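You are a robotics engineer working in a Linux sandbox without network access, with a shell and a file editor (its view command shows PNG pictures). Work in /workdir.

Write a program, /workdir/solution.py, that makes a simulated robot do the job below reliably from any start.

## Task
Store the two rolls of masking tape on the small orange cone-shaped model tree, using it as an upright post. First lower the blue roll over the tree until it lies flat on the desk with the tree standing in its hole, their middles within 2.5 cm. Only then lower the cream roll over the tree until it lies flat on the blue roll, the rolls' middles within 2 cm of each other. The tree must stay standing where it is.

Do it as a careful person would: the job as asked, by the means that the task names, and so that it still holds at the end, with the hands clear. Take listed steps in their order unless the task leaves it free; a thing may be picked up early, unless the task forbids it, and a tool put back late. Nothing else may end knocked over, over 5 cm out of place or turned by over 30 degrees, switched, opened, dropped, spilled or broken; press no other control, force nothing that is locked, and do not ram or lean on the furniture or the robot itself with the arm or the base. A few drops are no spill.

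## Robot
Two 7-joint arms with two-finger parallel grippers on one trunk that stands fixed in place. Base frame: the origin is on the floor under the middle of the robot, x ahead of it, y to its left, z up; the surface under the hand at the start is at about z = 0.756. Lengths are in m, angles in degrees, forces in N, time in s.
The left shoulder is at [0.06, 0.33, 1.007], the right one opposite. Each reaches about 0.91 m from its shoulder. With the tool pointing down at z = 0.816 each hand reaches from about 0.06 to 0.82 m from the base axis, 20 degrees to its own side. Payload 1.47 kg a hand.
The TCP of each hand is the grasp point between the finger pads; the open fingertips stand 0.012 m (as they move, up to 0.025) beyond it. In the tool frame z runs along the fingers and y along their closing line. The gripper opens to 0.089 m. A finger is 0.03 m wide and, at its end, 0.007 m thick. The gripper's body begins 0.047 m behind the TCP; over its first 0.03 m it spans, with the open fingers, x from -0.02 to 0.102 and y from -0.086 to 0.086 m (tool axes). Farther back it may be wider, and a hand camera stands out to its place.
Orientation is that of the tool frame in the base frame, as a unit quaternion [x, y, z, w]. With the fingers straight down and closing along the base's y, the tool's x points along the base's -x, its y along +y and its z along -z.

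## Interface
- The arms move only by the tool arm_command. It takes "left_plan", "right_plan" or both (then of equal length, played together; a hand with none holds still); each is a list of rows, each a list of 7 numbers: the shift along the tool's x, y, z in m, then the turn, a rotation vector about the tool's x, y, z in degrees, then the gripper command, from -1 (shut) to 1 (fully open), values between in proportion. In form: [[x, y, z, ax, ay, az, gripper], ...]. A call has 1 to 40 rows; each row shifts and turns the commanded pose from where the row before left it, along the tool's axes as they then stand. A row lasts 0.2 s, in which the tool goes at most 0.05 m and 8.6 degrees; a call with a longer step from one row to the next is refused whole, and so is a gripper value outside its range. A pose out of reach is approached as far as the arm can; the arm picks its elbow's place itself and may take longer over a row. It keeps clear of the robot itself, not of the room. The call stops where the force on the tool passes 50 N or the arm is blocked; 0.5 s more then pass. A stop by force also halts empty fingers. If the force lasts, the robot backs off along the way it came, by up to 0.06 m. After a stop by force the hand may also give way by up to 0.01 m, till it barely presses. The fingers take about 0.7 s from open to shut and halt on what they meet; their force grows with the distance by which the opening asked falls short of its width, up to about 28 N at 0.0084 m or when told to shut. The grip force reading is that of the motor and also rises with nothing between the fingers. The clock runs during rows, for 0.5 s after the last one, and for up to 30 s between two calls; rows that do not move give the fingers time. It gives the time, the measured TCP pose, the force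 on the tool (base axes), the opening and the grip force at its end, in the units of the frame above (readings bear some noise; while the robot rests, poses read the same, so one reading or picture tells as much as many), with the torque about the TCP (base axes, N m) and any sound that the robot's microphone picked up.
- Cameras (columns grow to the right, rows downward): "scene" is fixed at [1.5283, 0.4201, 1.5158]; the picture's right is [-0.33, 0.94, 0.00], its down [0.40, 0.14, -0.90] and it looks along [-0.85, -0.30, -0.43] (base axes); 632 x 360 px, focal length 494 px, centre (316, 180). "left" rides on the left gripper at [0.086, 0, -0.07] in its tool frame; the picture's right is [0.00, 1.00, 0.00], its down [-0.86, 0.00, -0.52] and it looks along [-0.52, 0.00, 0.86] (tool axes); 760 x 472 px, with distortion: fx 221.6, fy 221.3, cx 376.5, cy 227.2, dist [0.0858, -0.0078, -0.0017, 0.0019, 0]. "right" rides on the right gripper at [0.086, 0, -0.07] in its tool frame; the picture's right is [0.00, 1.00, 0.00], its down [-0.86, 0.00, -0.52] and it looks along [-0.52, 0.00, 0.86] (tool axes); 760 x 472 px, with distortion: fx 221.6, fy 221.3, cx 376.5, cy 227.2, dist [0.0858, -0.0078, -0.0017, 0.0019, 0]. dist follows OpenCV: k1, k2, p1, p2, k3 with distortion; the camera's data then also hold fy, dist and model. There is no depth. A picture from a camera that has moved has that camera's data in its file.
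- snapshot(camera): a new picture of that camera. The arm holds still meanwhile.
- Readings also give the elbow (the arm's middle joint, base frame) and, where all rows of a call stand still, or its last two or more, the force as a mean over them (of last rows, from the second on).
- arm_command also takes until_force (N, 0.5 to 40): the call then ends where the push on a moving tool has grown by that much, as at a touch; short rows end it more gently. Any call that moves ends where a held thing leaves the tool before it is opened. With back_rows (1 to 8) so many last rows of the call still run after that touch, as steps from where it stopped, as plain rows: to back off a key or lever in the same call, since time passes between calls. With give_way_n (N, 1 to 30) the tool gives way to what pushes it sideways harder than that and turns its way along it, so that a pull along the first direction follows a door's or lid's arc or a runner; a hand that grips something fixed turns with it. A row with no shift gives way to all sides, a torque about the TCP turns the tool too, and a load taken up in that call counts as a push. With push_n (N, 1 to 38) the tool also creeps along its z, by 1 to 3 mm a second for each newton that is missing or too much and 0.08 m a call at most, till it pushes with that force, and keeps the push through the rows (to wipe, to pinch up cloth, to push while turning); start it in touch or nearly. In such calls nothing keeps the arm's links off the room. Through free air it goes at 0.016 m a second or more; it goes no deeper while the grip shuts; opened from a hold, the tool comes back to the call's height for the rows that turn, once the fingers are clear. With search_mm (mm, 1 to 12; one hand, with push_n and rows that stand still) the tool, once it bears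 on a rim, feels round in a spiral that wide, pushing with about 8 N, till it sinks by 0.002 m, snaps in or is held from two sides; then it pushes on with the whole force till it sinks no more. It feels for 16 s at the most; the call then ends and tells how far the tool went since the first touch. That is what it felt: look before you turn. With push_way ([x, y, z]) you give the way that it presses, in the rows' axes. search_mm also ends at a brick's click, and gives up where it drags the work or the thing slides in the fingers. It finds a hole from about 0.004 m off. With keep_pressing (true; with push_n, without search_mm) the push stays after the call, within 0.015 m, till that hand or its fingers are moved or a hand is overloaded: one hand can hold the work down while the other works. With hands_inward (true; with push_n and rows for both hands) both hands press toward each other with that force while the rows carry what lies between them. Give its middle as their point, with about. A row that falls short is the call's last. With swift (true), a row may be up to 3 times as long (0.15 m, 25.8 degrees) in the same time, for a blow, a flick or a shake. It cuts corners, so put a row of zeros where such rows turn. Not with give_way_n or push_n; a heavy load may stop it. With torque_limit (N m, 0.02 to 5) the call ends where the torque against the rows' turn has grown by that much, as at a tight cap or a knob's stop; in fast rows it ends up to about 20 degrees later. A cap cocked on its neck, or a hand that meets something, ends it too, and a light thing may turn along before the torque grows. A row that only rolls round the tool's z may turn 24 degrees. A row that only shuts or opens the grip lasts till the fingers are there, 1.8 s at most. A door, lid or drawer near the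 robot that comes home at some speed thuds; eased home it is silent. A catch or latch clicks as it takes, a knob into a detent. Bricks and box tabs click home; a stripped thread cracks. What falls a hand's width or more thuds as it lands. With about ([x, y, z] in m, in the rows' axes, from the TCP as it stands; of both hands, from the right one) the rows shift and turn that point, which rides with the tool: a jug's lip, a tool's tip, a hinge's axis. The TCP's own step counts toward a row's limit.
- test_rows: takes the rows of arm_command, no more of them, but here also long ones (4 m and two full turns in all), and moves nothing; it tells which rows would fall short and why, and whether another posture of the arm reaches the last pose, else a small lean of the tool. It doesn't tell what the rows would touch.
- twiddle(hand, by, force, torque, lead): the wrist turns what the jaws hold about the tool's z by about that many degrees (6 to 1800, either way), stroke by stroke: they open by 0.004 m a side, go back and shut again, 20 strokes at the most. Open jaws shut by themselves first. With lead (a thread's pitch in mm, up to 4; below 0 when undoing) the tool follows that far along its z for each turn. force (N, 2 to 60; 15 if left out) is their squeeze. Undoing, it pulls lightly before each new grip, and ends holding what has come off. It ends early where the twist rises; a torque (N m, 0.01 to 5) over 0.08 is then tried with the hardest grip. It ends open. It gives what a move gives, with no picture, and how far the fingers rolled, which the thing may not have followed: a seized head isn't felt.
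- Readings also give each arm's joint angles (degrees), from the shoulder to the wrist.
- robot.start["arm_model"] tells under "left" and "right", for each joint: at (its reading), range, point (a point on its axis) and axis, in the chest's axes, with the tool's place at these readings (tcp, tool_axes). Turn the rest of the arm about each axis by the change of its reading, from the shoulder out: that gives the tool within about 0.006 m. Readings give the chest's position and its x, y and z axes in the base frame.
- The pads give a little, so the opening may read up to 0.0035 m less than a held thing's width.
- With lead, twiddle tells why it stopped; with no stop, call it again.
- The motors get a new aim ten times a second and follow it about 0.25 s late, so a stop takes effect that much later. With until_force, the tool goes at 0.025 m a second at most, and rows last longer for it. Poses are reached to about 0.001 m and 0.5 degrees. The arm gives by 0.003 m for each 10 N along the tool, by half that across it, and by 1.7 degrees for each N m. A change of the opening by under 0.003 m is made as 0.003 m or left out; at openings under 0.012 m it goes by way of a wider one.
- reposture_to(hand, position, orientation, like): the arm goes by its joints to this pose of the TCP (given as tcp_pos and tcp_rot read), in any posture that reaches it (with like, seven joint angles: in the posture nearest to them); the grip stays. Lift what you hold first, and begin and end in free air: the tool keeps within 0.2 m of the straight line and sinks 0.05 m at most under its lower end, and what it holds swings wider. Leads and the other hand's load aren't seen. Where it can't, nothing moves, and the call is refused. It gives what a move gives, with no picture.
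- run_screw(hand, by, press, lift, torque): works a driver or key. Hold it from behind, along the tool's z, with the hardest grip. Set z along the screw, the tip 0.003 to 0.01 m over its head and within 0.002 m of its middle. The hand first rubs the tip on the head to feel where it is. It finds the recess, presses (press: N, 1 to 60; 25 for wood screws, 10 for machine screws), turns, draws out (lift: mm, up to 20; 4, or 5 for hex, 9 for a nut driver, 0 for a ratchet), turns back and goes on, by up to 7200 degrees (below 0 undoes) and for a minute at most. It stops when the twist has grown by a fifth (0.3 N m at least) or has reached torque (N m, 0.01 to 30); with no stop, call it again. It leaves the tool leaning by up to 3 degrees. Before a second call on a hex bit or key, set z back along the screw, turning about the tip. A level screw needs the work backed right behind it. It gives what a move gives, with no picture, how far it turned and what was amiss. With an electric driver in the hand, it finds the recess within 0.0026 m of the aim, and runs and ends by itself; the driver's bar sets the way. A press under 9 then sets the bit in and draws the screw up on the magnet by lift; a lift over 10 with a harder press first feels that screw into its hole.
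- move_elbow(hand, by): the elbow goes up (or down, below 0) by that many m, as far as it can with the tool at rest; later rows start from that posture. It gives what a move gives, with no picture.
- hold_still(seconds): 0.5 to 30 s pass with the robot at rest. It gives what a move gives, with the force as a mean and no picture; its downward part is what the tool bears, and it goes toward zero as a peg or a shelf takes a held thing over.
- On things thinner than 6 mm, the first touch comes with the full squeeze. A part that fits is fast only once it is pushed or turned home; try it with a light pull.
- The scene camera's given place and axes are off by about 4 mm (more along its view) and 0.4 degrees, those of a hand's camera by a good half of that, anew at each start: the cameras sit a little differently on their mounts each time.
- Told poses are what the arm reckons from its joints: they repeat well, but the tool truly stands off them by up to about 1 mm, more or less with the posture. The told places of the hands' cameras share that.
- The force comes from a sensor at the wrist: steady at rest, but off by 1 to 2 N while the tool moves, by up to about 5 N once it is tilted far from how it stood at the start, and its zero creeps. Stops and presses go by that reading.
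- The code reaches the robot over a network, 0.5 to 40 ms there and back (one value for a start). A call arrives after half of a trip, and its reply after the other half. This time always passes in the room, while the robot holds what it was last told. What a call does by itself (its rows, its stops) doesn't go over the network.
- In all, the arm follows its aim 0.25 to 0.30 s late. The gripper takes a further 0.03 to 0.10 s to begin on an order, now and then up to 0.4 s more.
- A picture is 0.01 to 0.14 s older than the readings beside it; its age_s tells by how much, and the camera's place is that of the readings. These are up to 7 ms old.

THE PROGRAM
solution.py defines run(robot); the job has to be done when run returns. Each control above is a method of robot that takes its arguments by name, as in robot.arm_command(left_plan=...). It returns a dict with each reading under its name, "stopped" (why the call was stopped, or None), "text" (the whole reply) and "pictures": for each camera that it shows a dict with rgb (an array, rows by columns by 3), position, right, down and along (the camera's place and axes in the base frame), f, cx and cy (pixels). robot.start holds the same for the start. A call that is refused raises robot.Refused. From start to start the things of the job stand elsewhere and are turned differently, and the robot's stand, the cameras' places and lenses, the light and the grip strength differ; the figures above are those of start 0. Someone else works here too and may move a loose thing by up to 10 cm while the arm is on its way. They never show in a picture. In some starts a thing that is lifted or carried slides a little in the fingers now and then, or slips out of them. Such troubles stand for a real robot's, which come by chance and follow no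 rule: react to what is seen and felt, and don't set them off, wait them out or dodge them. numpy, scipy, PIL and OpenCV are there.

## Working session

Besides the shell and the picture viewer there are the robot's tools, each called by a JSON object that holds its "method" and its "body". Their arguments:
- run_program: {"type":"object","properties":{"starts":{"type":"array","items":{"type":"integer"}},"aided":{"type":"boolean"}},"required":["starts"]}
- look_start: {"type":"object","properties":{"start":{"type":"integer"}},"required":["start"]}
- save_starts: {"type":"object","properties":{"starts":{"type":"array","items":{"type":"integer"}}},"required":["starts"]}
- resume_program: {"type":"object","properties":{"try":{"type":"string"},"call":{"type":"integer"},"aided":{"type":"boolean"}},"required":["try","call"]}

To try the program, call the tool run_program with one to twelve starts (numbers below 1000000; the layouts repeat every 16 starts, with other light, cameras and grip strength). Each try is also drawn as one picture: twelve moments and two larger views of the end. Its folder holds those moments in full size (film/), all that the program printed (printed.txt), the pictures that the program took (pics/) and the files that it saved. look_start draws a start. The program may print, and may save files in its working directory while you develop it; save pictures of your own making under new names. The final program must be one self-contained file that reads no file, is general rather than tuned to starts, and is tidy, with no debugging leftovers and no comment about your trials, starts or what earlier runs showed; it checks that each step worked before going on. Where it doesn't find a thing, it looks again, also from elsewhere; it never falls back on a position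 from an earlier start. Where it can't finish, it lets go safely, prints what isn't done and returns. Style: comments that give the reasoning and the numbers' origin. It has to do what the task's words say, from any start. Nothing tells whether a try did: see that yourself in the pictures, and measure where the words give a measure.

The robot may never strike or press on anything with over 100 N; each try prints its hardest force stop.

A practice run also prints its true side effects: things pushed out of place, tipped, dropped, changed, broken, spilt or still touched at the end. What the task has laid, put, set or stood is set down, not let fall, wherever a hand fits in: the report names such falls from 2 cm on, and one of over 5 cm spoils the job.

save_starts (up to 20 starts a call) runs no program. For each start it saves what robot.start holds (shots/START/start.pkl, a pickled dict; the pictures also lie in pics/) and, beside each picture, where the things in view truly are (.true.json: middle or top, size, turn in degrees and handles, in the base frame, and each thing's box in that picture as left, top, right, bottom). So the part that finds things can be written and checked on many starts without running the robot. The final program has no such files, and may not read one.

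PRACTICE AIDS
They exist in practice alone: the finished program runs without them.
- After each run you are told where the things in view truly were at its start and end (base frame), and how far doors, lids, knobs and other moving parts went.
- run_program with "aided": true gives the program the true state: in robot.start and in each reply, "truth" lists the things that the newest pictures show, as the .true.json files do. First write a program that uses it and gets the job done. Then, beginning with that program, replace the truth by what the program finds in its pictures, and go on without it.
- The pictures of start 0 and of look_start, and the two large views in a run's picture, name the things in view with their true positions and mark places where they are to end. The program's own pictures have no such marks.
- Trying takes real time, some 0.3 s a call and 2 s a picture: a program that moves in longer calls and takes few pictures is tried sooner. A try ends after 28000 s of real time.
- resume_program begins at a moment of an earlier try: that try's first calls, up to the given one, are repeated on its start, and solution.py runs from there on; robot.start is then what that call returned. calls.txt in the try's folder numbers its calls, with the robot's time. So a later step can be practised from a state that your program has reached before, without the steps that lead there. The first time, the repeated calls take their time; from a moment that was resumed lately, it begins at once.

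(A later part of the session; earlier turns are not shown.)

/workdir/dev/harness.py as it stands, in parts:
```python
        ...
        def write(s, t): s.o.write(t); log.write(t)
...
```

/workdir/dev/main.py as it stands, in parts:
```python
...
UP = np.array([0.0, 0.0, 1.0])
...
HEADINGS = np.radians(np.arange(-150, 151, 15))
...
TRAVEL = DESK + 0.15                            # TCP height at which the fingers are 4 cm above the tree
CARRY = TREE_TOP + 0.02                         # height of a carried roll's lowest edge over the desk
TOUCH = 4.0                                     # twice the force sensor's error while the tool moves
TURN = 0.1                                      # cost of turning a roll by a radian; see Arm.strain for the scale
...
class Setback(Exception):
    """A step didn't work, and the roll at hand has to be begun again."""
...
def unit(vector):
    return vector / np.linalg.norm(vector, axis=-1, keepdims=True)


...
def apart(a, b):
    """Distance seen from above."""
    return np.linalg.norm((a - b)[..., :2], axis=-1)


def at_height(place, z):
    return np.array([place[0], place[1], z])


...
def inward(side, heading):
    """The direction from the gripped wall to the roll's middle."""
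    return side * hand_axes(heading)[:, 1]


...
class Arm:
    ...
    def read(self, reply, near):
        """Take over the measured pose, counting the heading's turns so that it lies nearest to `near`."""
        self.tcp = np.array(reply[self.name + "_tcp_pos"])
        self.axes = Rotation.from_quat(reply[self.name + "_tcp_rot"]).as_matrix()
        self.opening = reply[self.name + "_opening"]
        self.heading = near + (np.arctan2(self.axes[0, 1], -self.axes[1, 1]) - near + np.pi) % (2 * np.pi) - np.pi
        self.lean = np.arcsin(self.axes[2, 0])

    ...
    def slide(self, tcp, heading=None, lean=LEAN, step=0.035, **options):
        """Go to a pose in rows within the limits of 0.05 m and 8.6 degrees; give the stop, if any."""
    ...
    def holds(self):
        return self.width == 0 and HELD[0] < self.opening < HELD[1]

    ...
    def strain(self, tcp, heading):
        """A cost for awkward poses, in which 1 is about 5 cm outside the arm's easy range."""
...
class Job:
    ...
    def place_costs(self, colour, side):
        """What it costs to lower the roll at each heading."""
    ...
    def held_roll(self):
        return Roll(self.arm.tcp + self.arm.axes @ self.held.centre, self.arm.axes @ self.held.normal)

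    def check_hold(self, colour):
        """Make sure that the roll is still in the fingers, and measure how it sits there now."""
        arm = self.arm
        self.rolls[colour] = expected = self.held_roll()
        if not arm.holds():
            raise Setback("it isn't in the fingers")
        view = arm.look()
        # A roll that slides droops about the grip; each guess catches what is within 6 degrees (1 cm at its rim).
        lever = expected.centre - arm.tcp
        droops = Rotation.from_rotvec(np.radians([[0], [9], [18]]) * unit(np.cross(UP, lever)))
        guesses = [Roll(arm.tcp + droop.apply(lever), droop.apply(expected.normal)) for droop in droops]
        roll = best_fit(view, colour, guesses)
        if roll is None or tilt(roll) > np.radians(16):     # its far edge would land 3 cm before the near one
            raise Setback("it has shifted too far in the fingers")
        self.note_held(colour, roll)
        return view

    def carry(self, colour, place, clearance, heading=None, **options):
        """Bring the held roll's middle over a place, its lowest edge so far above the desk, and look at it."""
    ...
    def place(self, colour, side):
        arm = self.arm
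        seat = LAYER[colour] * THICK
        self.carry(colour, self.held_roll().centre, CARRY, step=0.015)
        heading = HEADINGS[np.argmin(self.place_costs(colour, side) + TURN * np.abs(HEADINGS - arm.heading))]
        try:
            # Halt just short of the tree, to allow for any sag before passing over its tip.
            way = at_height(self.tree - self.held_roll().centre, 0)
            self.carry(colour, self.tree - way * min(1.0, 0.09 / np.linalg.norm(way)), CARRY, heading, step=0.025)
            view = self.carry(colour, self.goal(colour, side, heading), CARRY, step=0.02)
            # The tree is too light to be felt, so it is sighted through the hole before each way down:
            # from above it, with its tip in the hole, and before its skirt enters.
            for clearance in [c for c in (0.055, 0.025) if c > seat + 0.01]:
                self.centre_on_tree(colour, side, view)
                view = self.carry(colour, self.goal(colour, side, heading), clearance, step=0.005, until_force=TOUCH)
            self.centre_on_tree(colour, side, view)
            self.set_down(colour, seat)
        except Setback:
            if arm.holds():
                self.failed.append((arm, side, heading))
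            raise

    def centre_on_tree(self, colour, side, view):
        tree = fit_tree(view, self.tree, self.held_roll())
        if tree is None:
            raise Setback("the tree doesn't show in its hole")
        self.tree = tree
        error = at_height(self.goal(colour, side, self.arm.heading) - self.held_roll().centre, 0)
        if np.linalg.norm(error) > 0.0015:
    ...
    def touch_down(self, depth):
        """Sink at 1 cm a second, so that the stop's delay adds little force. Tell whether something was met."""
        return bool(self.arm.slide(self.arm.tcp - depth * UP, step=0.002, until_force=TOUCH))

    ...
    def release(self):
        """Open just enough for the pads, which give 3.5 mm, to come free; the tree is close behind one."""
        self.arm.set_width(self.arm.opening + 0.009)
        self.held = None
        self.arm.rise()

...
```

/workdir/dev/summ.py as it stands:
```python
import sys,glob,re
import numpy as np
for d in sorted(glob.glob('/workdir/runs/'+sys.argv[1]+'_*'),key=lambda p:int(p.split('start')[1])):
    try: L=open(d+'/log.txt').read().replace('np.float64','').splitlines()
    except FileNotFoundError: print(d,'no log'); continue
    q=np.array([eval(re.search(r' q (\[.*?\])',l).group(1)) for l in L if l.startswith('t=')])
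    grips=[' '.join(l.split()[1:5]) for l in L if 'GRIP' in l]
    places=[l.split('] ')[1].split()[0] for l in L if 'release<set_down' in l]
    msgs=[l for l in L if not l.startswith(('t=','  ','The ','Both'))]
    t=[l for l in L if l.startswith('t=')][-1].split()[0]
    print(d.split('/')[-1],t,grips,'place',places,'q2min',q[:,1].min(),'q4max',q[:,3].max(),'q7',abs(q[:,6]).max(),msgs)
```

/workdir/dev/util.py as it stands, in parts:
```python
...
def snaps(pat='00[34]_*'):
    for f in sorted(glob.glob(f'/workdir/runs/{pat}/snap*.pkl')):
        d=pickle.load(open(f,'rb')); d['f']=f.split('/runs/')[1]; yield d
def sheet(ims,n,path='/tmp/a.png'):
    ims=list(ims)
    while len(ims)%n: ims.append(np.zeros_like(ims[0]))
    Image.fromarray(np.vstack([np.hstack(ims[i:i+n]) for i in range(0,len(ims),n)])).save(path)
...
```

```bash
cd /workdir/dev && python3 summ.py 010; sed 's/np.float64//g; s/array//g' ../runs/010_start31/log.txt | grep -E -A2 'carry<|pick<store|roll:' | grep -E 'carry<|pick<store|roll:|snap.*check_hold|best_fit' | cut -c1-170 | sed -n 20,75p
```

```text
010_start16 t=131.9 ['blue left -1 60', 'cream right -1 -90', 'cream right -1 -90'] place ['0', '-45'] q2min -57 q4max 163 q7 145 ["cream roll: it isn't in the fingers"]
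010_start17 t=104.6 ['blue left -1 30', 'cream left -1 -30', 'cream left -1 -60'] place ['30', '-60'] q2min -62 q4max 161 q7 156 ['cream roll: it has moved']
010_start19 t=111.1 ['blue left 1 45', 'cream right -1 -45'] place ['45', '-45'] q2min -48 q4max 159 q7 141 []
010_start20 t=110.8 ['blue left 1 75', 'cream right -1 -30', 'cream right -1 -45'] place ['45', '-45'] q2min -62 q4max 161 q7 142 ['cream roll: it has moved']
010_start23 t=118.5 ['blue left 1 60', 'cream left 1 45', 'cream left 1 45'] place ['60', '60'] q2min -55 q4max 158 q7 163 ["cream roll: it isn't in the fingers"]
010_start25 t=125.2 ['blue left -1 -75', 'blue left -1 90', 'cream right 1 -90'] place ['-45', '-15'] q2min -58 q4max 174 q7 149 ['blue roll: it has moved']
010_start27 t=103.8 ['blue right 1 -15', 'cream right 1 0'] place ['-75', '-75'] q2min -66 q4max 162 q7 136 []
010_start31 t=214.5 ['blue left -1 15', 'cream left -1 -15', 'cream left -1 -15', 'cream left -1 0', 'cream left 1 15', 'cream left 1 15'] place ['60', '-90'] q2min -79 q4max 160 q7 142 ["cream roll: it isn't in the fingers", "cream roll: it isn't in the fingers", 'cream roll: it has shifted too far in the fingers', "cream roll: it isn't in the fingers"]
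  snap 19 check_hold [([0.322, 0.254, 0.768], 0), ([0.485, -0.02, 0.769], 0)] [0.319, 0.265, 0.796] 0
     best_fit ('cream', [0.4869, -0.0207, 0.7711], (0.8), 'q', (1.0))
t=76.1 l carry<place n7 [0.4675, -0.0621, 0.8863] -15 o 0.0 F [0.0, -0.1, 0.2] q [-70, -29, 115, 122, 26, 27, 15] stopped in row 7 (left hand): the held thing left the to
cream roll: it isn't in the fingers
t=93.5 l pick<store n1 [0.4714, -0.0682, 0.7888] -15 o 0.0213 F [0.4, -0.1, 0.2] q [-85, -38, 134, 121, 41, 15, 7] 
  snap 25 check_hold [([0.322, 0.254, 0.768], 0), ([0.488, -0.026, 0.769], 0)] [0.319, 0.265, 0.796] 0
     best_fit ('cream', [0.49, -0.0265, 0.7713], (0.6), 'q', (1.0))
t=95.8 l carry<place n7 [0.4713, -0.0684, 0.886] -15 o 0.0213 F [0.3, 0.1, -0.9] q [-71, -31, 115, 120, 30, 28, 13] 
  snap 26 check_hold [([0.322, 0.254, 0.768], 0), ([0.488, -0.026, 0.866], 0)] [0.319, 0.265, 0.796] 0
     best_fit ('cream', [0.49, -0.0264, 0.8684], (0.5), 'q', (0.98))
t=97.5 l carry<place n10 [0.4401, 0.0358, 0.8866] 19 o 0.0 F [0.2, 0.3, 0.2] q [-50, -39, 92, 133, 30, 37, 43] stopped in row 5 (left hand): the held thing left the tool;
cream roll: it isn't in the fingers
t=116.1 l pick<store n1 [0.4487, -0.0048, 0.7885] 0 o 0.0213 F [0.3, -0.2, 0.3] q [-74, -37, 124, 132, 40, 15, 22] 
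  snap 33 check_hold [([0.322, 0.254, 0.768], 0), ([0.455, 0.041, 0.769], 0)] [0.319, 0.265, 0.796] 0
     best_fit ('cream', [0.4569, 0.0407, 0.7704], (0.6), 'q', (1.0))
t=118.3 l carry<place n7 [0.4492, -0.006, 0.8869] 0 o 0.0224 F [0.0, -0.1, -0.8] q [-55, -32, 99, 130, 29, 30, 27] 
  snap 34 check_hold [([0.322, 0.254, 0.768], 0), ([0.456, 0.039, 0.857], 9)] [0.319, 0.265, 0.796] 0
     best_fit ('cream', [0.4586, 0.0382, 0.8591], (9.8), 'q', (0.99))
t=121.2 l carry<place n9 [0.3999, 0.1606, 0.9056] 60 o 0.0224 F [0.1, -0.2, -1.0] q [-44, -52, 76, 140, 31, 58, 69] 
  snap 35 check_hold [([0.322, 0.254, 0.768], 0), ([0.365, 0.189, 0.876], 10)] [0.319, 0.265, 0.796] 0
     best_fit ('cream', [0.3666, 0.1907, 0.8783], (10.1), 'q', (0.94))
t=123.0 l carry<place n4 [0.3566, 0.2243, 0.9054] 60 o 0.0224 F [0.0, 0.1, -1.0] q [-33, -58, 65, 153, 32, 58, 62] 
  snap 36 check_hold [([0.322, 0.254, 0.768], 0), ([0.322, 0.253, 0.876], 9)] [0.319, 0.265, 0.796] 0
     best_fit ('cream', [0.3229, 0.2543, 0.8789], (10.3), 'q', (0.96))
t=126.5 l carry<place n10 [0.3538, 0.2238, 0.8594] 60 o 0.0224 F [0.1, 0.1, -0.8] q [-34, -54, 74, 157, 36, 50, 64] 
  snap 37 check_hold [([0.322, 0.254, 0.768], 0), ([0.319, 0.252, 0.83], 9)] [0.319, 0.265, 0.796] 0
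     best_fit ('cream', [0.32, 0.2539, 0.8327], (9.8), 'q', (0.97))
cream roll: it has shifted too far in the fingers
t=165.3 l pick<store n1 [0.4444, 0.0842, 0.7876] 15 o 0.0207 F [0.4, -0.2, 0.3] q [-70, -34, 115, 142, 35, 14, 34] 
  snap 45 check_hold [([0.322, 0.254, 0.768], 0), ([0.46, 0.043, 0.769], 0)] [0.319, 0.265, 0.796] 0
     best_fit ('cream', [0.4623, 0.0433, 0.7716], (0.6), 'q', (1.0))
t=167.0 l carry<place n7 [0.4443, 0.0849, 0.8583] 15 o 0.0 F [0.1, 0.1, 0.1] q [-51, -33, 92, 142, 29, 26, 36] stopped in row 6 (left hand): the held thing left the tool;
cream roll: it isn't in the fingers
t=183.1 l pick<store n1 [0.4375, 0.077, 0.7881] 15 o 0.0207 F [0.3, 0.1, 0.4] q [-67, -36, 114, 142, 39, 16, 33] 
  snap 51 check_hold [([0.322, 0.254, 0.768], 0), ([0.454, 0.036, 0.769], 0)] [0.319, 0.265, 0.796] 0
     best_fit ('cream', [0.4559, 0.036, 0.7716], (0.6), 'q', (1.0))
t=185.3 l carry<place n7 [0.4378, 0.0771, 0.8861] 15 o 0.0207 F [0.1, 0.0, -0.6] q [-45, -37, 86, 140, 30, 32, 35] 
  snap 52 check_hold [([0.322, 0.254, 0.768], 0), ([0.454, 0.036, 0.867], 1)] [0.319, 0.265, 0.796] 0
     best_fit ('cream', [0.4562, 0.0363, 0.8695], (0.7), 'q', (0.99))
t=190.0 l carry<place n15 [0.4103, 0.1954, 0.8855] -90 o 0.0207 F [0.1, 0.1, -0.7] q [0, -14, 10, 148, 36, 47, -105] 
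  snap 53 check_hold [([0.322, 0.254, 0.768], 0), ([0.366, 0.19, 0.866], 2)] [0.319, 0.265, 0.796] 0
     best_fit ('cream', [0.3658, 0.1874, 0.8682], (2.5), 'q', (0.93))
t=191.6 l carry<place n4 [0.3677, 0.2626, 0.8876] -90 o 0.0207 F [0.3, -0.1, -0.7] q [-8, -24, 5, 156, 33, 54, -114] 
  snap 54 check_hold [([0.322, 0.254, 0.768], 0), ([0.324, 0.257, 0.868], 2)] [0.319, 0.265, 0.796] 0
     best_fit ('cream', [0.3235, 0.2544, 0.8702], (2.9), 'q', (0.97))
t=195.2 l carry<place n9 [0.3641, 0.2582, 0.8435] -90 o 0.0207 F [0.3, 0.1, -0.8] q [-5, -18, 6, 159, 38, 45, -118] 
  snap 55 check_hold [([0.322, 0.254, 0.768], 0), ([0.32, 0.253, 0.823], 2)] [0.319, 0.265, 0.796] 0
     best_fit ('cream', [0.32, 0.2503, 0.8258], (3.3), 'q', (0.96))
```

View /workdir/runs/010_start31/film.png

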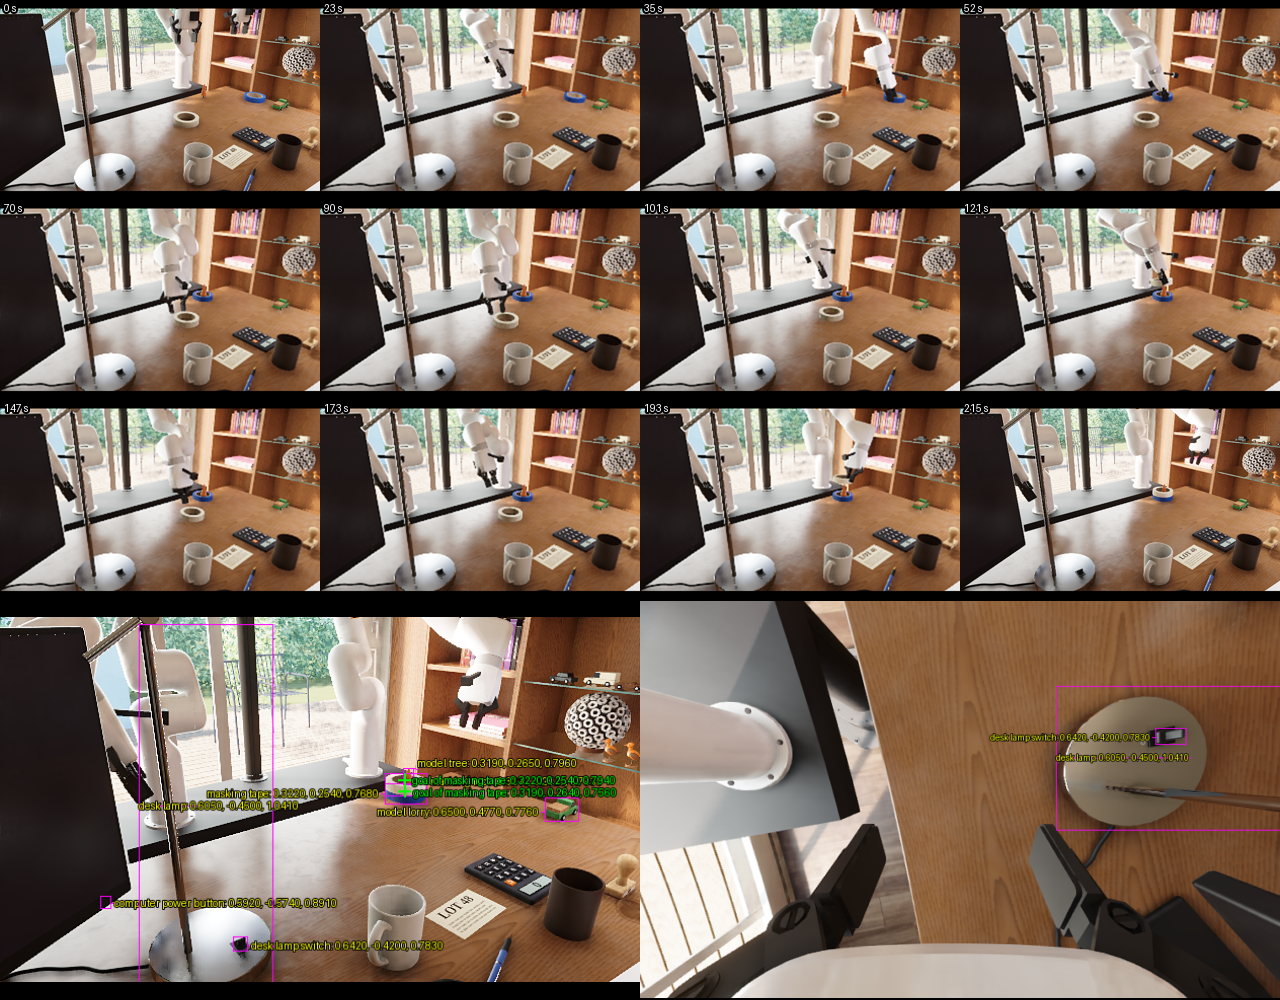

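```bash
cd /workdir/dev && sed 's/np.float64//g; s/array//g' ../runs/010_start31/log.txt | grep -A22 'snap 37' | cut -c1-190; cat > t13.py <<'E'
from util import *
from main import *
import sys
ims=[]
for d in snaps(sys.argv[1]):
    if int(d['f'].split('snap')[1][:2]) in map(int,sys.argv[2:]):
        ims.append(d['pic']['rgb'])
sheet(ims,2)
E
python3 t13.py 010_start31 37 38
```

```text
  snap 37 check_hold [([0.322, 0.254, 0.768], 0), ([0.319, 0.252, 0.83], 9)] [0.319, 0.265, 0.796] 0
     best_fit ('cream', [0.32, 0.2539, 0.8327], (9.8), 'q', (0.97))
     fit_tree ([0.3185, 0.2656, 0.756], 'score', ([0.99]), ([0.81]))
t=131.9 l touch_down<set_down n30 [0.3535, 0.2235, 0.8199] 60 o 0.0207 F [0.2, 0.0, -0.7] q [-38, -50, 83, 159, 40, 42, 66] stopped in row 22 (left hand): the force on the tool changed by as
  snap 38 check_hold [([0.322, 0.254, 0.768], 0), ([0.318, 0.252, 0.797], 3)] [0.319, 0.265, 0.796] 0
     best_fit ('cream', None)
cream roll: it has shifted too far in the fingers
t=134.8 l free_hand<store n9 [0.3533, 0.2244, 0.906] 60 o 0.0207 F [0.2, -0.1, -0.8] q [-31, -57, 64, 154, 30, 58, 63] 
t=137.3 l free_hand<store n10 [0.4502, -0.005, 0.9059] 0 o 0.0207 F [0.2, 0.1, -0.6] q [-53, -31, 95, 130, 25, 32, 29] 
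t=139.6 l free_hand<store n16 [0.4495, -0.005, 0.8606] 0 o 0.0 F [0.0, 0.0, 0.1] q [-60, -32, 106, 132, 29, 25, 28] stopped in row 10 (left hand): the held thing left the tool; the commanded
t=145.6 l touch_down<free_hand n40 [0.451, -0.0051, 0.8095] 0 o 0.0 F [0.3, -0.1, 0.2] q [-71, -35, 119, 132, 35, 18, 25] stopped in row 28 (left hand): the force on the tool changed by as m
t=147.2 l go<rise n5 [0.4507, -0.0042, 0.8566] 0 o 0.0 F [-0.1, -0.1, 0.3] q [-62, -32, 107, 132, 30, 25, 27] 
t=148.1 l go<rise n2 [0.4503, -0.0056, 0.9059] 0 o 0.0 F [0.4, -0.1, 0.2] q [-52, -31, 95, 130, 25, 32, 29] 
t=149.4 l free_hand<store n1 [0.4502, -0.005, 0.9055] 0 o 0.0456 F [0.0, -0.1, 0.0] q [-52, -31, 95, 130, 25, 32, 29] 
t=151.7 l go<look_at n9 [0.2532, 0.1527, 0.9062] 60 o 0.0456 F [-0.2, 0.0, 0.0] q [-10, -66, 64, 154, 32, 74, 80] 
  snap 39 look_at [([0.322, 0.254, 0.768], 0), ([0.458, 0.042, 0.768], 0)] [0.319, 0.265, 0.796] 0
     fit_tree ([0.3204, 0.2678, 0.756], 'score', ([1.]), ([1.]))
t=153.1 l go<look_at n1 [0.2555, 0.1409, 0.9055] 60 o 0.0456 F [0.1, -0.1, 0.2] q [-12, -64, 66, 151, 33, 74, 81] 
  snap 40 look_at [([0.322, 0.254, 0.768], 0), ([0.458, 0.042, 0.768], 0)] [0.319, 0.265, 0.796] 0
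     best_fit ('cream', [0.4584, 0.0432, 0.7734], (0.2), 'q', (1.0))
t=155.4 l go<look_at n6 [0.3337, 0.0091, 0.9065] 15 o 0.0456 F [0.1, -0.4, 0.3] q [-23, -45, 79, 140, 31, 46, 49] 
  snap 41 look_at [([0.322, 0.254, 0.768], 0), ([0.458, 0.042, 0.768], 0)] [0.319, 0.265, 0.796] 0
     best_fit ('cream', [0.4606, 0.0406, 0.7723], (0.9), 'q', (1.0))
```

View /tmp/a.png

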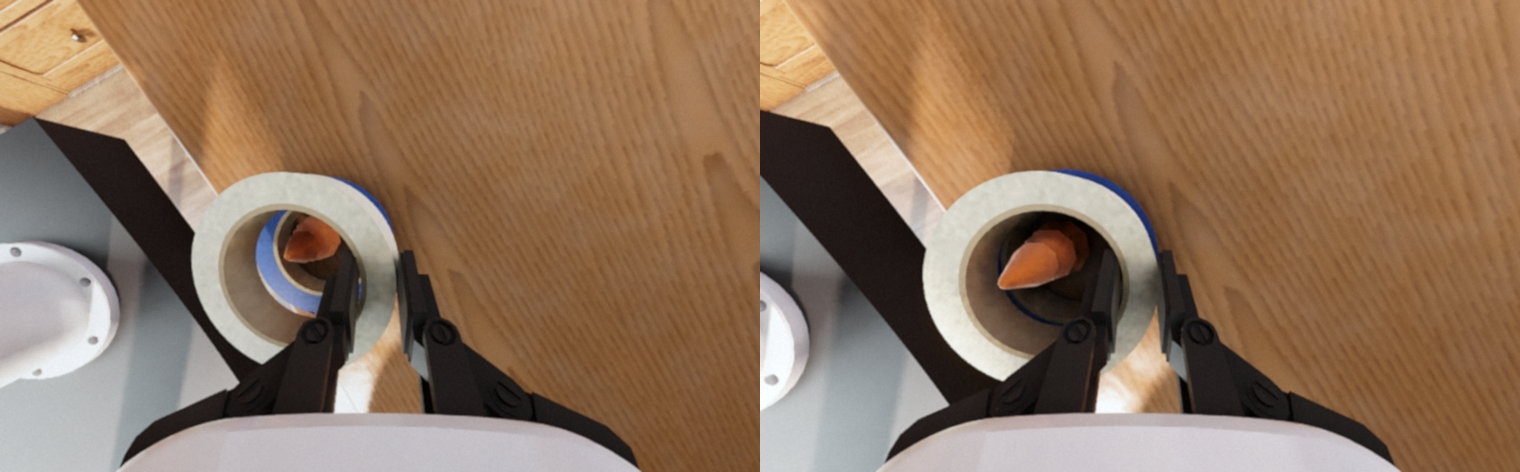

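```bash
cd /workdir/dev && python3 - <<'E'
s=open('main.py').read()
def rep(a,b):
    global s
    assert s.count(a)==1,(s.count(a),a); s=s.replace(a,b)
rep('''        # A roll that slides droops about the grip; each guess catches what is within 6 degrees (1 cm at its rim).
        lever = expected.centre - arm.tcp
        droops = Rotation.from_rotvec(np.radians([[0], [9], [18]]) * unit(np.cross(UP, lever)))
''','''        # A roll that slides droops about the grip, and levels again as it lands. A fit reaches 1 cm from its
        # guess, which is 6 degrees at the far rim.
        lever = expected.centre - arm.tcp
        droops = Rotation.from_rotvec(np.radians([[0], [-7], [7], [-14], [14]]) * unit(np.cross(UP, lever)))
''')
rep('''        if arm.holds():
            tcp, heading = self.origin
            if apart(arm.tcp, tcp) > 0.005:
                arm.slide(at_height(arm.tcp, TRAVEL), step=0.01)
                arm.slide(at_height(tcp, TRAVEL), heading, step=0.025)
            arm.slide(at_height(arm.tcp, min(arm.tcp[2], tcp[2] + 0.04)), step=0.005, until_force=TOUCH)
            self.touch_down(arm.tcp[2] - tcp[2] + 0.01)
        if arm.holds():
            self.release()
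''','''        if arm.holds() and apart(arm.tcp, self.origin[0]) > 0.005:
            arm.slide(at_height(arm.tcp, TRAVEL), step=0.01)
            arm.slide(at_height(self.origin[0], TRAVEL), self.origin[1], step=0.025)
        if arm.holds():                         # asked anew each time, as it may slip out on the way
            self.touch_down(arm.tcp[2] - self.origin[0][2] + 0.01)
        if arm.holds():
            self.release()
''')
rep('''"""Sink at 1 cm a second, so that the stop's delay adds little force. Tell whether something was met."""''','''"""Sink at 1 to 2 cm a second, so that the stop's delay adds little force. Tell whether it was stopped."""''')
open('main.py','w').write(s)
E
cat > inject.py <<'E'


# ======== practice fault injection (not part of the final program)
_run2 = run
def run(robot):
    x0 = round(robot.start['left_tcp_pos'][1] * 1e4)
    CASES = [('cream', 0.075, 0.035), ('cream', 0.09, 0.10), ('blue', 0.08, 0.03), ('blue', 'oncream', 0.04), ('cream', 0.06, 0.095), ('cream', 0.018, 0.035)]
    import os
    n = int(os.path.basename(os.getcwd()).split('start')[-1]) if 'start' in os.getcwd() else x0
    case = CASES[n % len(CASES)]
    print('CASE', case, os.getcwd())
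    place = Job.place; done = []
    def place2(self, colour, side):
        if colour != case[0] or done: return place(self, colour, side)
        done.append(1); arm = self.arm
        self.carry(colour, self.held_roll().centre, CARRY, step=0.015)
        heading = HEADINGS[np.argmin(self.place_costs(colour, side) + TURN * np.abs(HEADINGS - arm.heading))]
        if case[1] == 'oncream':
            base = self.rolls['cream'].centre; d = 0.07
            heading = min(HEADINGS, key=lambda h: arm.strain(base, h))
        else:
            base = self.tree if case[1] > 0.03 else self.tree + self.blue_offset; d = case[1]
        target = base - d * inward(side, heading)
        if case[1] == 0.018: target = self.tree - 0.022 * inward(side, heading)
        self.carry(colour, target, CARRY, heading, step=0.025)
        self.carry(colour, target, case[2], step=0.01)
        self.rolls[colour] = self.held_roll()
        self.release()
        raise Setback('injected drop')
    Job.place = place2
    _run2(robot)
E
cat main.py harness.py inject.py > ../solution.py
```

```text
(no output)
```

{"method": "run_program", "body": {"starts": [17,19,20,22,24,27], "aided": true}}

```text
start 17: the program ran to its end; ended at 86 s after 64 calls; force stops 0; side effects: none; picture: runs/011_start17/film.png
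truly, at the start (base frame, m): masking tape middle [0.316, 0.182, 0.768], turned -46.0 degrees; desk window side top [0.38, -0.01, 0.756], turned 90.0 degrees; masking tape middle [0.413, -0.142, 0.768], turned 138.0 degrees; model tree middle [0.459, 0.107, 0.796], turned 90.0 degrees; desk lamp arm middle [0.596, -0.134, 1.292], turned to 0.1 degrees (shut -15.0, open 35.0); mug middle [0.77, -0.25, 0.803], turned -70.0 degrees; desk lamp middle [0.605, -0.45, 1.041], turned 90.0 degrees; desk lamp switch middle [0.642, -0.42, 0.783], turned to -0.0 degrees (shut 0.0, open 40.0); calculator plus key middle [0.702, 0.062, 0.771], slid to -0.0 (shut 0.0, open 0.002); index card middle [0.765, -0.06, 0.757], turned 94.0 degrees; calculator equals key middle [0.702, 0.084, 0.771], slid to -0.0 (shut 0.0, open 0.002); calculator minus key middle [0.724, 0.062, 0.771], slid to -0.0 (shut 0.0, open 0.002); calculator zero key middle [0.702, 0.128, 0.771], slid to -0.0 (shut 0.0, open 0.002)
truly, at the end (base frame, m): masking tape middle [0.457, 0.097, 0.768], turned -48.0 degrees; desk window side top [0.38, -0.01, 0.756], turned 90.0 degrees; masking tape middle [0.45, 0.089, 0.793], turned 135.0 degrees; model tree middle [0.459, 0.107, 0.796], turned 90.0 degrees; desk lamp middle [0.605, -0.45, 1.041], turned 90.0 degrees; desk lamp switch middle [0.642, -0.42, 0.783], turned to -0.0 degrees (shut 0.0, open 40.0); model lorry middle [0.65, 0.479, 0.776], turned 90.0 degrees
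truly, parts that move: desk lamp arm turns from -15 (shut) to 35 (open) degrees: 0.1 at the start, 0.1 to 0.1 on the way, 0.1 at the end; desk lamp switch turns from 0 (shut) to 40 (open) degrees: -0 at the start, -0 to -0 on the way, -0 at the end; calculator plus key slides from 0 (shut) to 2 (open) mm: -0 at the start, -0 to -0 on the way, -0 at the end; calculator equals key slides from 0 (shut) to 2 (open) mm: -0 at the start, -0 to -0 on the way, -0 at the end; calculator minus key slides from 0 (shut) to 2 (open) mm: -0 at the start, -0 to -0 on the way, -0 at the end; calculator zero key slides from 0 (shut) to 2 (open) mm: -0 at the start, -0 to -0 on the way, -0 at the end; calculator point key slides from 0 (shut) to 2 (open) mm: -0 at the start, -0 to -0 on the way, -0 at the end; calculator one key slides from 0 (shut) to 2 (open) mm: -0 at the start, -0 to -0 on the way, -0 at the end
CASE ('cream', 0.018, 0.035) /workdir/runs/011_start17
The blue roll lies flat round the tree, its middle 10 mm from the tree's.
cream roll: injected drop
The cream roll lies flat round the tree, its middle 10 mm from the blue roll's.
Both rolls are stored on the tree.

start 19: the program ran to its end; ended at 182 s after 129 calls; force stops 0; side effects: none; picture: runs/011_start19/film.png
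truly, at the start (base frame, m): masking tape middle [0.463, 0.249, 0.768], turned -99.0 degrees; desk window side top [0.43, -0.01, 0.756], turned 90.0 degrees; masking tape middle [0.557, -0.212, 0.768], turned -152.0 degrees; model tree middle [0.41, 0.06, 0.796], turned 90.0 degrees; desk lamp arm middle [0.646, -0.134, 1.292], turned to 0.1 degrees (shut -15.0, open 35.0)
truly, at the end (base frame, m): masking tape middle [0.408, 0.049, 0.768], turned -115.0 degrees; desk window side top [0.43, -0.01, 0.756], turned 90.0 degrees; masking tape middle [0.408, 0.05, 0.793], turned -161.0 degrees; model tree middle [0.41, 0.06, 0.796], turned 90.0 degrees; desk lamp middle [0.655, -0.45, 1.041], turned 90.0 degrees; desk lamp switch middle [0.692, -0.42, 0.783], turned to -0.0 degrees (shut 0.0, open 40.0); model lorry middle [0.7, 0.441, 0.776], turned 90.0 degrees
truly, parts that move: desk lamp arm turns from -15 (shut) to 35 (open) degrees: 0.1 at the start, 0.1 to 0.1 on the way, 0.1 at the end; calculator zero key slides from 0 (shut) to 2 (open) mm: -0 at the start, -0 to -0 on the way, -0 at the end; calculator point key slides from 0 (shut) to 2 (open) mm: -0 at the start, -0 to -0 on the way, -0 at the end; calculator equals key slides from 0 (shut) to 2 (open) mm: -0 at the start, -0 to -0 on the way, -0 at the end; calculator plus key slides from 0 (shut) to 2 (open) mm: -0 at the start, -0 to -0 on the way, -0 at the end; desk lamp switch turns from 0 (shut) to 40 (open) degrees: -0 at the start, -0 to -0 on the way, -0 at the end; calculator one key slides from 0 (shut) to 2 (open) mm: -0 at the start, -0 to -0 on the way, -0 at the end; calculator two key slides from 0 (shut) to 2 (open) mm: -0 at the start, -0 to -0 on the way, -0 at the end
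CASE ('cream', 0.09, 0.1) /workdir/runs/011_start19
blue roll: it has moved
The blue roll lies flat round the tree, its middle 11 mm from the tree's.
cream roll: it isn't in the fingers
cream roll: it isn't in the fingers
cream roll: it isn't in the fingers
The cream roll lies flat round the tree, its middle 1 mm from the blue roll's.
Both rolls are stored on the tree.

start 20: the program ran to its end; ended at 126 s after 93 calls; force stops 0; side effects: none; picture: runs/011_start20/film.png
truly, at the start (base frame, m): masking tape middle [0.429, 0.373, 0.768], turned -84.0 degrees; desk window side top [0.38, -0.06, 0.756], turned 90.0 degrees; masking tape middle [0.419, -0.124, 0.768], turned 13.0 degrees; model tree middle [0.464, 0.015, 0.796], turned 90.0 degrees; calculator plus key middle [0.702, 0.012, 0.771], slid to -0.0 (shut 0.0, open 0.002); calculator equals key middle [0.702, 0.034, 0.771], slid to -0.0 (shut 0.0, open 0.002); calculator minus key middle [0.724, 0.012, 0.771], slid to -0.0 (shut 0.0, open 0.002); calculator point key middle [0.702, 0.056, 0.771], slid to -0.0 (shut 0.0, open 0.002); calculator three key middle [0.724, 0.034, 0.771], slid to -0.0 (shut 0.0, open 0.002); calculator zero key middle [0.702, 0.078, 0.771], slid to -0.0 (shut 0.0, open 0.002); calculator times key middle [0.746, 0.012, 0.771], slid to -0.0 (shut 0.0, open 0.002); calculator two key middle [0.724, 0.056, 0.771], slid to -0.0 (shut 0.0, open 0.002); index card middle [0.765, -0.11, 0.757], turned 94.0 degrees; calculator six key middle [0.746, 0.034, 0.771], slid to -0.0 (shut 0.0, open 0.002); calculator one key middle [0.724, 0.078, 0.771], slid to -0.0 (shut 0.0, open 0.002); mug middle [0.77, -0.3, 0.803], turned -70.0 degrees
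truly, at the end (base frame, m): masking tape middle [0.455, 0.017, 0.768], turned -108.0 degrees; desk window side top [0.38, -0.06, 0.756], turned 90.0 degrees; masking tape middle [0.454, 0.018, 0.793], turned 13.0 degrees; model tree middle [0.464, 0.015, 0.796], turned 90.0 degrees; desk lamp middle [0.605, -0.5, 1.041], turned 90.0 degrees; desk lamp switch middle [0.642, -0.47, 0.783], turned to -0.0 degrees (shut 0.0, open 40.0)
truly, parts that move: calculator plus key slides from 0 (shut) to 2 (open) mm: -0 at the start, -0 to -0 on the way, -0 at the end; calculator equals key slides from 0 (shut) to 2 (open) mm: -0 at the start, -0 to -0 on the way, -0 at the end; calculator minus key slides from 0 (shut) to 2 (open) mm: -0 at the start, -0 to -0 on the way, -0 at the end; calculator point key slides from 0 (shut) to 2 (open) mm: -0 at the start, -0 to -0 on the way, -0 at the end; calculator three key slides from 0 (shut) to 2 (open) mm: -0 at the start, -0 to -0 on the way, -0 at the end; calculator zero key slides from 0 (shut) to 2 (open) mm: -0 at the start, -0 to -0 on the way, -0 at the end; calculator times key slides from 0 (shut) to 2 (open) mm: -0 at the start, -0 to -0 on the way, -0 at the end; calculator two key slides from 0 (shut) to 2 (open) mm: -0 at the start, -0 to -0 on the way, -0 at the end
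CASE ('blue', 0.08, 0.03) /workdir/runs/011_start20
blue roll: injected drop
The blue roll lies flat round the tree, its middle 10 mm from the tree's.
The cream roll lies flat round the tree, its middle 2 mm from the blue roll's.
Both rolls are stored on the tree.

start 22: the program ran to its end; ended at 264 s after 220 calls; force stops 0; side effects: village tipped; village was pushed out of place; picture: runs/011_start22/film.png
truly, at the start (base frame, m): masking tape middle [0.436, 0.385, 0.768], turned 50.0 degrees; desk window side top [0.43, -0.01, 0.756], turned 90.0 degrees; masking tape middle [0.409, 0.031, 0.768], turned 167.0 degrees; model tree middle [0.474, 0.208, 0.796], turned 90.0 degrees; desk lamp arm middle [0.646, -0.134, 1.292], turned to 0.1 degrees (shut -15.0, open 35.0); calculator plus key middle [0.752, 0.062, 0.771], slid to -0.0 (shut 0.0, open 0.002); calculator equals key middle [0.752, 0.084, 0.771], slid to -0.0 (shut 0.0, open 0.002); calculator point key middle [0.752, 0.106, 0.771], slid to -0.0 (shut 0.0, open 0.002); calculator zero key middle [0.752, 0.128, 0.771], slid to -0.0 (shut 0.0, open 0.002); model lorry middle [0.7, 0.431, 0.776], turned 90.0 degrees; calculator minus key middle [0.774, 0.062, 0.771], slid to -0.0 (shut 0.0, open 0.002); calculator three key middle [0.774, 0.084, 0.771], slid to -0.0 (shut 0.0, open 0.002); calculator two key middle [0.774, 0.106, 0.771], slid to -0.0 (shut 0.0, open 0.002); calculator one key middle [0.774, 0.128, 0.771], slid to -0.0 (shut 0.0, open 0.002); calculator times key middle [0.796, 0.062, 0.771], slid to -0.0 (shut 0.0, open 0.002); calculator six key middle [0.796, 0.084, 0.771], slid to -0.0 (shut 0.0, open 0.002)
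truly, at the end (base frame, m): masking tape middle [0.474, 0.214, 0.768], turned 55.0 degrees; desk window side top [0.43, -0.01, 0.756], turned 90.0 degrees; masking tape middle [0.457, 0.208, 0.798], turned 148.0 degrees; model tree middle [0.477, 0.212, 0.778], turned 67.0 degrees; computer power button middle [0.642, -0.574, 0.891], slid to -0.0 (shut 0.0, open 0.002); desk lamp middle [0.655, -0.45, 1.041], turned 90.0 degrees; desk lamp switch middle [0.692, -0.42, 0.783], turned to -0.0 degrees (shut 0.0, open 40.0); model lorry middle [0.7, 0.431, 0.776], turned 90.0 degrees
truly, parts that move: desk lamp arm turns from -15 (shut) to 35 (open) degrees: 0.1 at the start, 0.1 to 0.1 on the way, 0.1 at the end; calculator plus key slides from 0 (shut) to 2 (open) mm: -0 at the start, -0 to -0 on the way, -0 at the end; calculator equals key slides from 0 (shut) to 2 (open) mm: -0 at the start, -0 to -0 on the way, -0 at the end; calculator point key slides from 0 (shut) to 2 (open) mm: -0 at the start, -0 to -0 on the way, -0 at the end; calculator zero key slides from 0 (shut) to 2 (open) mm: -0 at the start, -0 to -0 on the way, -0 at the end; calculator minus key slides from 0 (shut) to 2 (open) mm: -0 at the start, -0 to -0 on the way, -0 at the end; calculator three key slides from 0 (shut) to 2 (open) mm: -0 at the start, -0 to -0 on the way, -0 at the end; calculator two key slides from 0 (shut) to 2 (open) mm: -0 at the start, -0 to -0 on the way, -0 at the end
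CASE ('cream', 0.06, 0.095) /workdir/runs/011_start22
The blue roll lies flat round the tree, its middle 11 mm from the tree's.
cream roll: injected drop
cream roll: it has shifted too far in the fingers
cream roll: it has shifted too far in the fingers
cream roll: it has shifted too far in the fingers
cream roll: it has shifted too far in the fingers
cream roll: it has shifted too far in the fingers
cream roll: it has shifted too far in the fingers
The cream roll lies flat round the tree, its middle 16 mm from the blue roll's.
Both rolls are stored on the tree.

start 24: the program ran to its end; ended at 348 s after 285 calls; force stops 0; side effects: none; picture: runs/011_start24/film.png
truly, at the start (base frame, m): masking tape middle [0.39, 0.418, 0.768], turned -57.0 degrees; desk window side top [0.33, -0.01, 0.756], turned 90.0 degrees; masking tape middle [0.334, -0.096, 0.768], turned -97.0 degrees; model tree middle [0.385, 0.121, 0.796], turned 90.0 degrees; desk lamp arm middle [0.546, -0.134, 1.292], turned to 0.1 degrees (shut -15.0, open 35.0); model lorry middle [0.6, 0.382, 0.776], turned 90.0 degrees; calculator plus key middle [0.652, 0.062, 0.771], slid to -0.0 (shut 0.0, open 0.002); calculator equals key middle [0.652, 0.084, 0.771], slid to -0.0 (shut 0.0, open 0.002); calculator point key middle [0.652, 0.106, 0.771], slid to -0.0 (shut 0.0, open 0.002); calculator minus key middle [0.674, 0.062, 0.771], slid to -0.0 (shut 0.0, open 0.002); calculator three key middle [0.674, 0.084, 0.771], slid to -0.0 (shut 0.0, open 0.002); calculator zero key middle [0.652, 0.128, 0.771], slid to -0.0 (shut 0.0, open 0.002); calculator two key middle [0.674, 0.106, 0.771], slid to -0.0 (shut 0.0, open 0.002); calculator times key middle [0.696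, 0.062, 0.771], slid to -0.0 (shut 0.0, open 0.002); calculator one key middle [0.674, 0.128, 0.771], slid to -0.0 (shut 0.0, open 0.002); calculator six key middle [0.696, 0.084, 0.771], slid to -0.0 (shut 0.0, open 0.002)
truly, at the end (base frame, m): masking tape middle [0.389, 0.121, 0.768], turned -85.0 degrees; desk window side top [0.33, -0.01, 0.756], turned 90.0 degrees; masking tape middle [0.413, 0.031, 0.783], turned -150.0 degrees; model tree middle [0.385, 0.122, 0.796], turned 90.0 degrees; computer power button middle [0.542, -0.574, 0.891], slid to -0.0 (shut 0.0, open 0.002); desk lamp middle [0.555, -0.45, 1.041], turned 90.0 degrees; desk lamp switch middle [0.592, -0.42, 0.783], turned to -0.0 degrees (shut 0.0, open 40.0); model lorry middle [0.6, 0.382, 0.776], turned 90.0 degrees; computer middle [0.613, -0.8, 0.983], turned 121.0 degrees; mug middle [0.72, -0.25, 0.803], turned -70.0 degrees
truly, parts that move: desk lamp arm turns from -15 (shut) to 35 (open) degrees: 0.1 at the start, 0.1 to 0.1 on the way, 0.1 at the end; calculator plus key slides from 0 (shut) to 2 (open) mm: -0 at the start, -0 to -0 on the way, -0 at the end; calculator equals key slides from 0 (shut) to 2 (open) mm: -0 at the start, -0 to -0 on the way, -0 at the end; calculator point key slides from 0 (shut) to 2 (open) mm: -0 at the start, -0 to -0 on the way, -0 at the end; calculator minus key slides from 0 (shut) to 2 (open) mm: -0 at the start, -0 to -0 on the way, -0 at the end; calculator three key slides from 0 (shut) to 2 (open) mm: -0 at the start, -0 to -0 on the way, -0 at the end; calculator zero key slides from 0 (shut) to 2 (open) mm: -0 at the start, -0 to -0 on the way, -0 at the end; calculator two key slides from 0 (shut) to 2 (open) mm: -0 at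 the start, -0 to -0 on the way, -0 at the end
CASE ('cream', 0.075, 0.035) /workdir/runs/011_start24
blue roll: it isn't in the fingers
blue roll: it isn't in the fingers
The blue roll lies flat round the tree, its middle 11 mm from the tree's.
cream roll: injected drop
cream roll: it has shifted too far in the fingers
cream roll: it has shifted too far in the fingers
cream roll: it has shifted too far in the fingers
cream roll: it has shifted too far in the fingers
cream roll: it has shifted too far in the fingers
cream roll: it has shifted too far in the fingers
cream roll: it has shifted too far in the fingers
cream roll: it has shifted too far in the fingers
cream roll: it has shifted too far in the fingers
cream roll: it has shifted too far in the fingers
cream roll: it has shifted too far in the fingers
Can't go on: the cream roll isn't in place after 12 attempts.
Not done: storing the cream roll.

start 27: the program ran to its end; ended at 305 s after 218 calls; force stops 0; side effects: none; picture: runs/011_start27/film.png
truly, at the start (base frame, m): masking tape middle [0.366, -0.037, 0.768], turned 177.0 degrees; desk window side top [0.38, -0.06, 0.756], turned 90.0 degrees; masking tape middle [0.487, -0.192, 0.768], turned 33.0 degrees; model tree middle [0.315, -0.336, 0.796], turned 90.0 degrees; desk lamp middle [0.605, -0.5, 1.041], turned 90.0 degrees; desk lamp arm middle [0.596, -0.184, 1.292], turned to 0.1 degrees (shut -15.0, open 35.0); desk lamp switch middle [0.642, -0.47, 0.783], turned to -0.0 degrees (shut 0.0, open 40.0); calculator plus key middle [0.702, 0.012, 0.771], slid to -0.0 (shut 0.0, open 0.002); calculator equals key middle [0.702, 0.034, 0.771], slid to -0.0 (shut 0.0, open 0.002); calculator point key middle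 [0.702, 0.056, 0.771], slid to -0.0 (shut 0.0, open 0.002); calculator zero key middle [0.702, 0.078, 0.771], slid to -0.0 (shut 0.0, open 0.002); calculator minus key middle [0.724, 0.012, 0.771], slid to -0.0 (shut 0.0, open 0.002); calculator three key middle [0.724, 0.034, 0.771], slid to -0.0 (shut 0.0, open 0.002); model lorry middle [0.65, 0.175, 0.776], turned 90.0 degrees; calculator two key middle [0.724, 0.056, 0.771], slid to -0.0 (shut 0.0, open 0.002); calculator one key middle [0.724, 0.078, 0.771], slid to -0.0 (shut 0.0, open 0.002)
truly, at the end (base frame, m): masking tape middle [0.503, -0.115, 0.784], turned -165.0 degrees; desk window side top [0.38, -0.06, 0.756], turned 90.0 degrees; masking tape middle [0.49, -0.197, 0.768], turned 31.0 degrees; model tree middle [0.315, -0.336, 0.796], turned 90.0 degrees; desk lamp middle [0.605, -0.5, 1.041], turned 90.0 degrees; desk lamp switch middle [0.642, -0.47, 0.783], turned to -0.0 degrees (shut 0.0, open 40.0); model lorry middle [0.65, 0.175, 0.776], turned 90.0 degrees
truly, parts that move: desk lamp arm turns from -15 (shut) to 35 (open) degrees: 0.1 at the start, 0.1 to 0.1 on the way, 0.1 at the end; desk lamp switch turns from 0 (shut) to 40 (open) degrees: -0 at the start, -0 to -0 on the way, -0 at the end; calculator plus key slides from 0 (shut) to 2 (open) mm: -0 at the start, -0 to -0 on the way, -0 at the end; calculator equals key slides from 0 (shut) to 2 (open) mm: -0 at the start, -0 to -0 on the way, -0 at the end; calculator point key slides from 0 (shut) to 2 (open) mm: -0 at the start, -0 to -0 on the way, -0 at the end; calculator zero key slides from 0 (shut) to 2 (open) mm: -0 at the start, -0 to -0 on the way, -0 at the end; calculator minus key slides from 0 (shut) to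 2 (open) mm: -0 at the start, -0 to -0 on the way, -0 at the end; calculator three key slides from 0 (shut) to 2 (open) mm: -0 at the start, -0 to -0 on the way, -0 at the end
CASE ('blue', 'oncream', 0.04) /workdir/runs/011_start27
blue roll: injected drop
blue roll: it has shifted too far in the fingers
blue roll: it has shifted too far in the fingers
blue roll: it has shifted too far in the fingers
blue roll: it has shifted too far in the fingers
blue roll: it has shifted too far in the fingers
blue roll: it has shifted too far in the fingers
blue roll: it has shifted too far in the fingers
blue roll: it has shifted too far in the fingers
blue roll: it has shifted too far in the fingers
blue roll: it has shifted too far in the fingers
blue roll: it has shifted too far in the fingers
Can't go on: the blue roll isn't in place after 12 attempts.
Not done: storing the blue and the cream roll.
```

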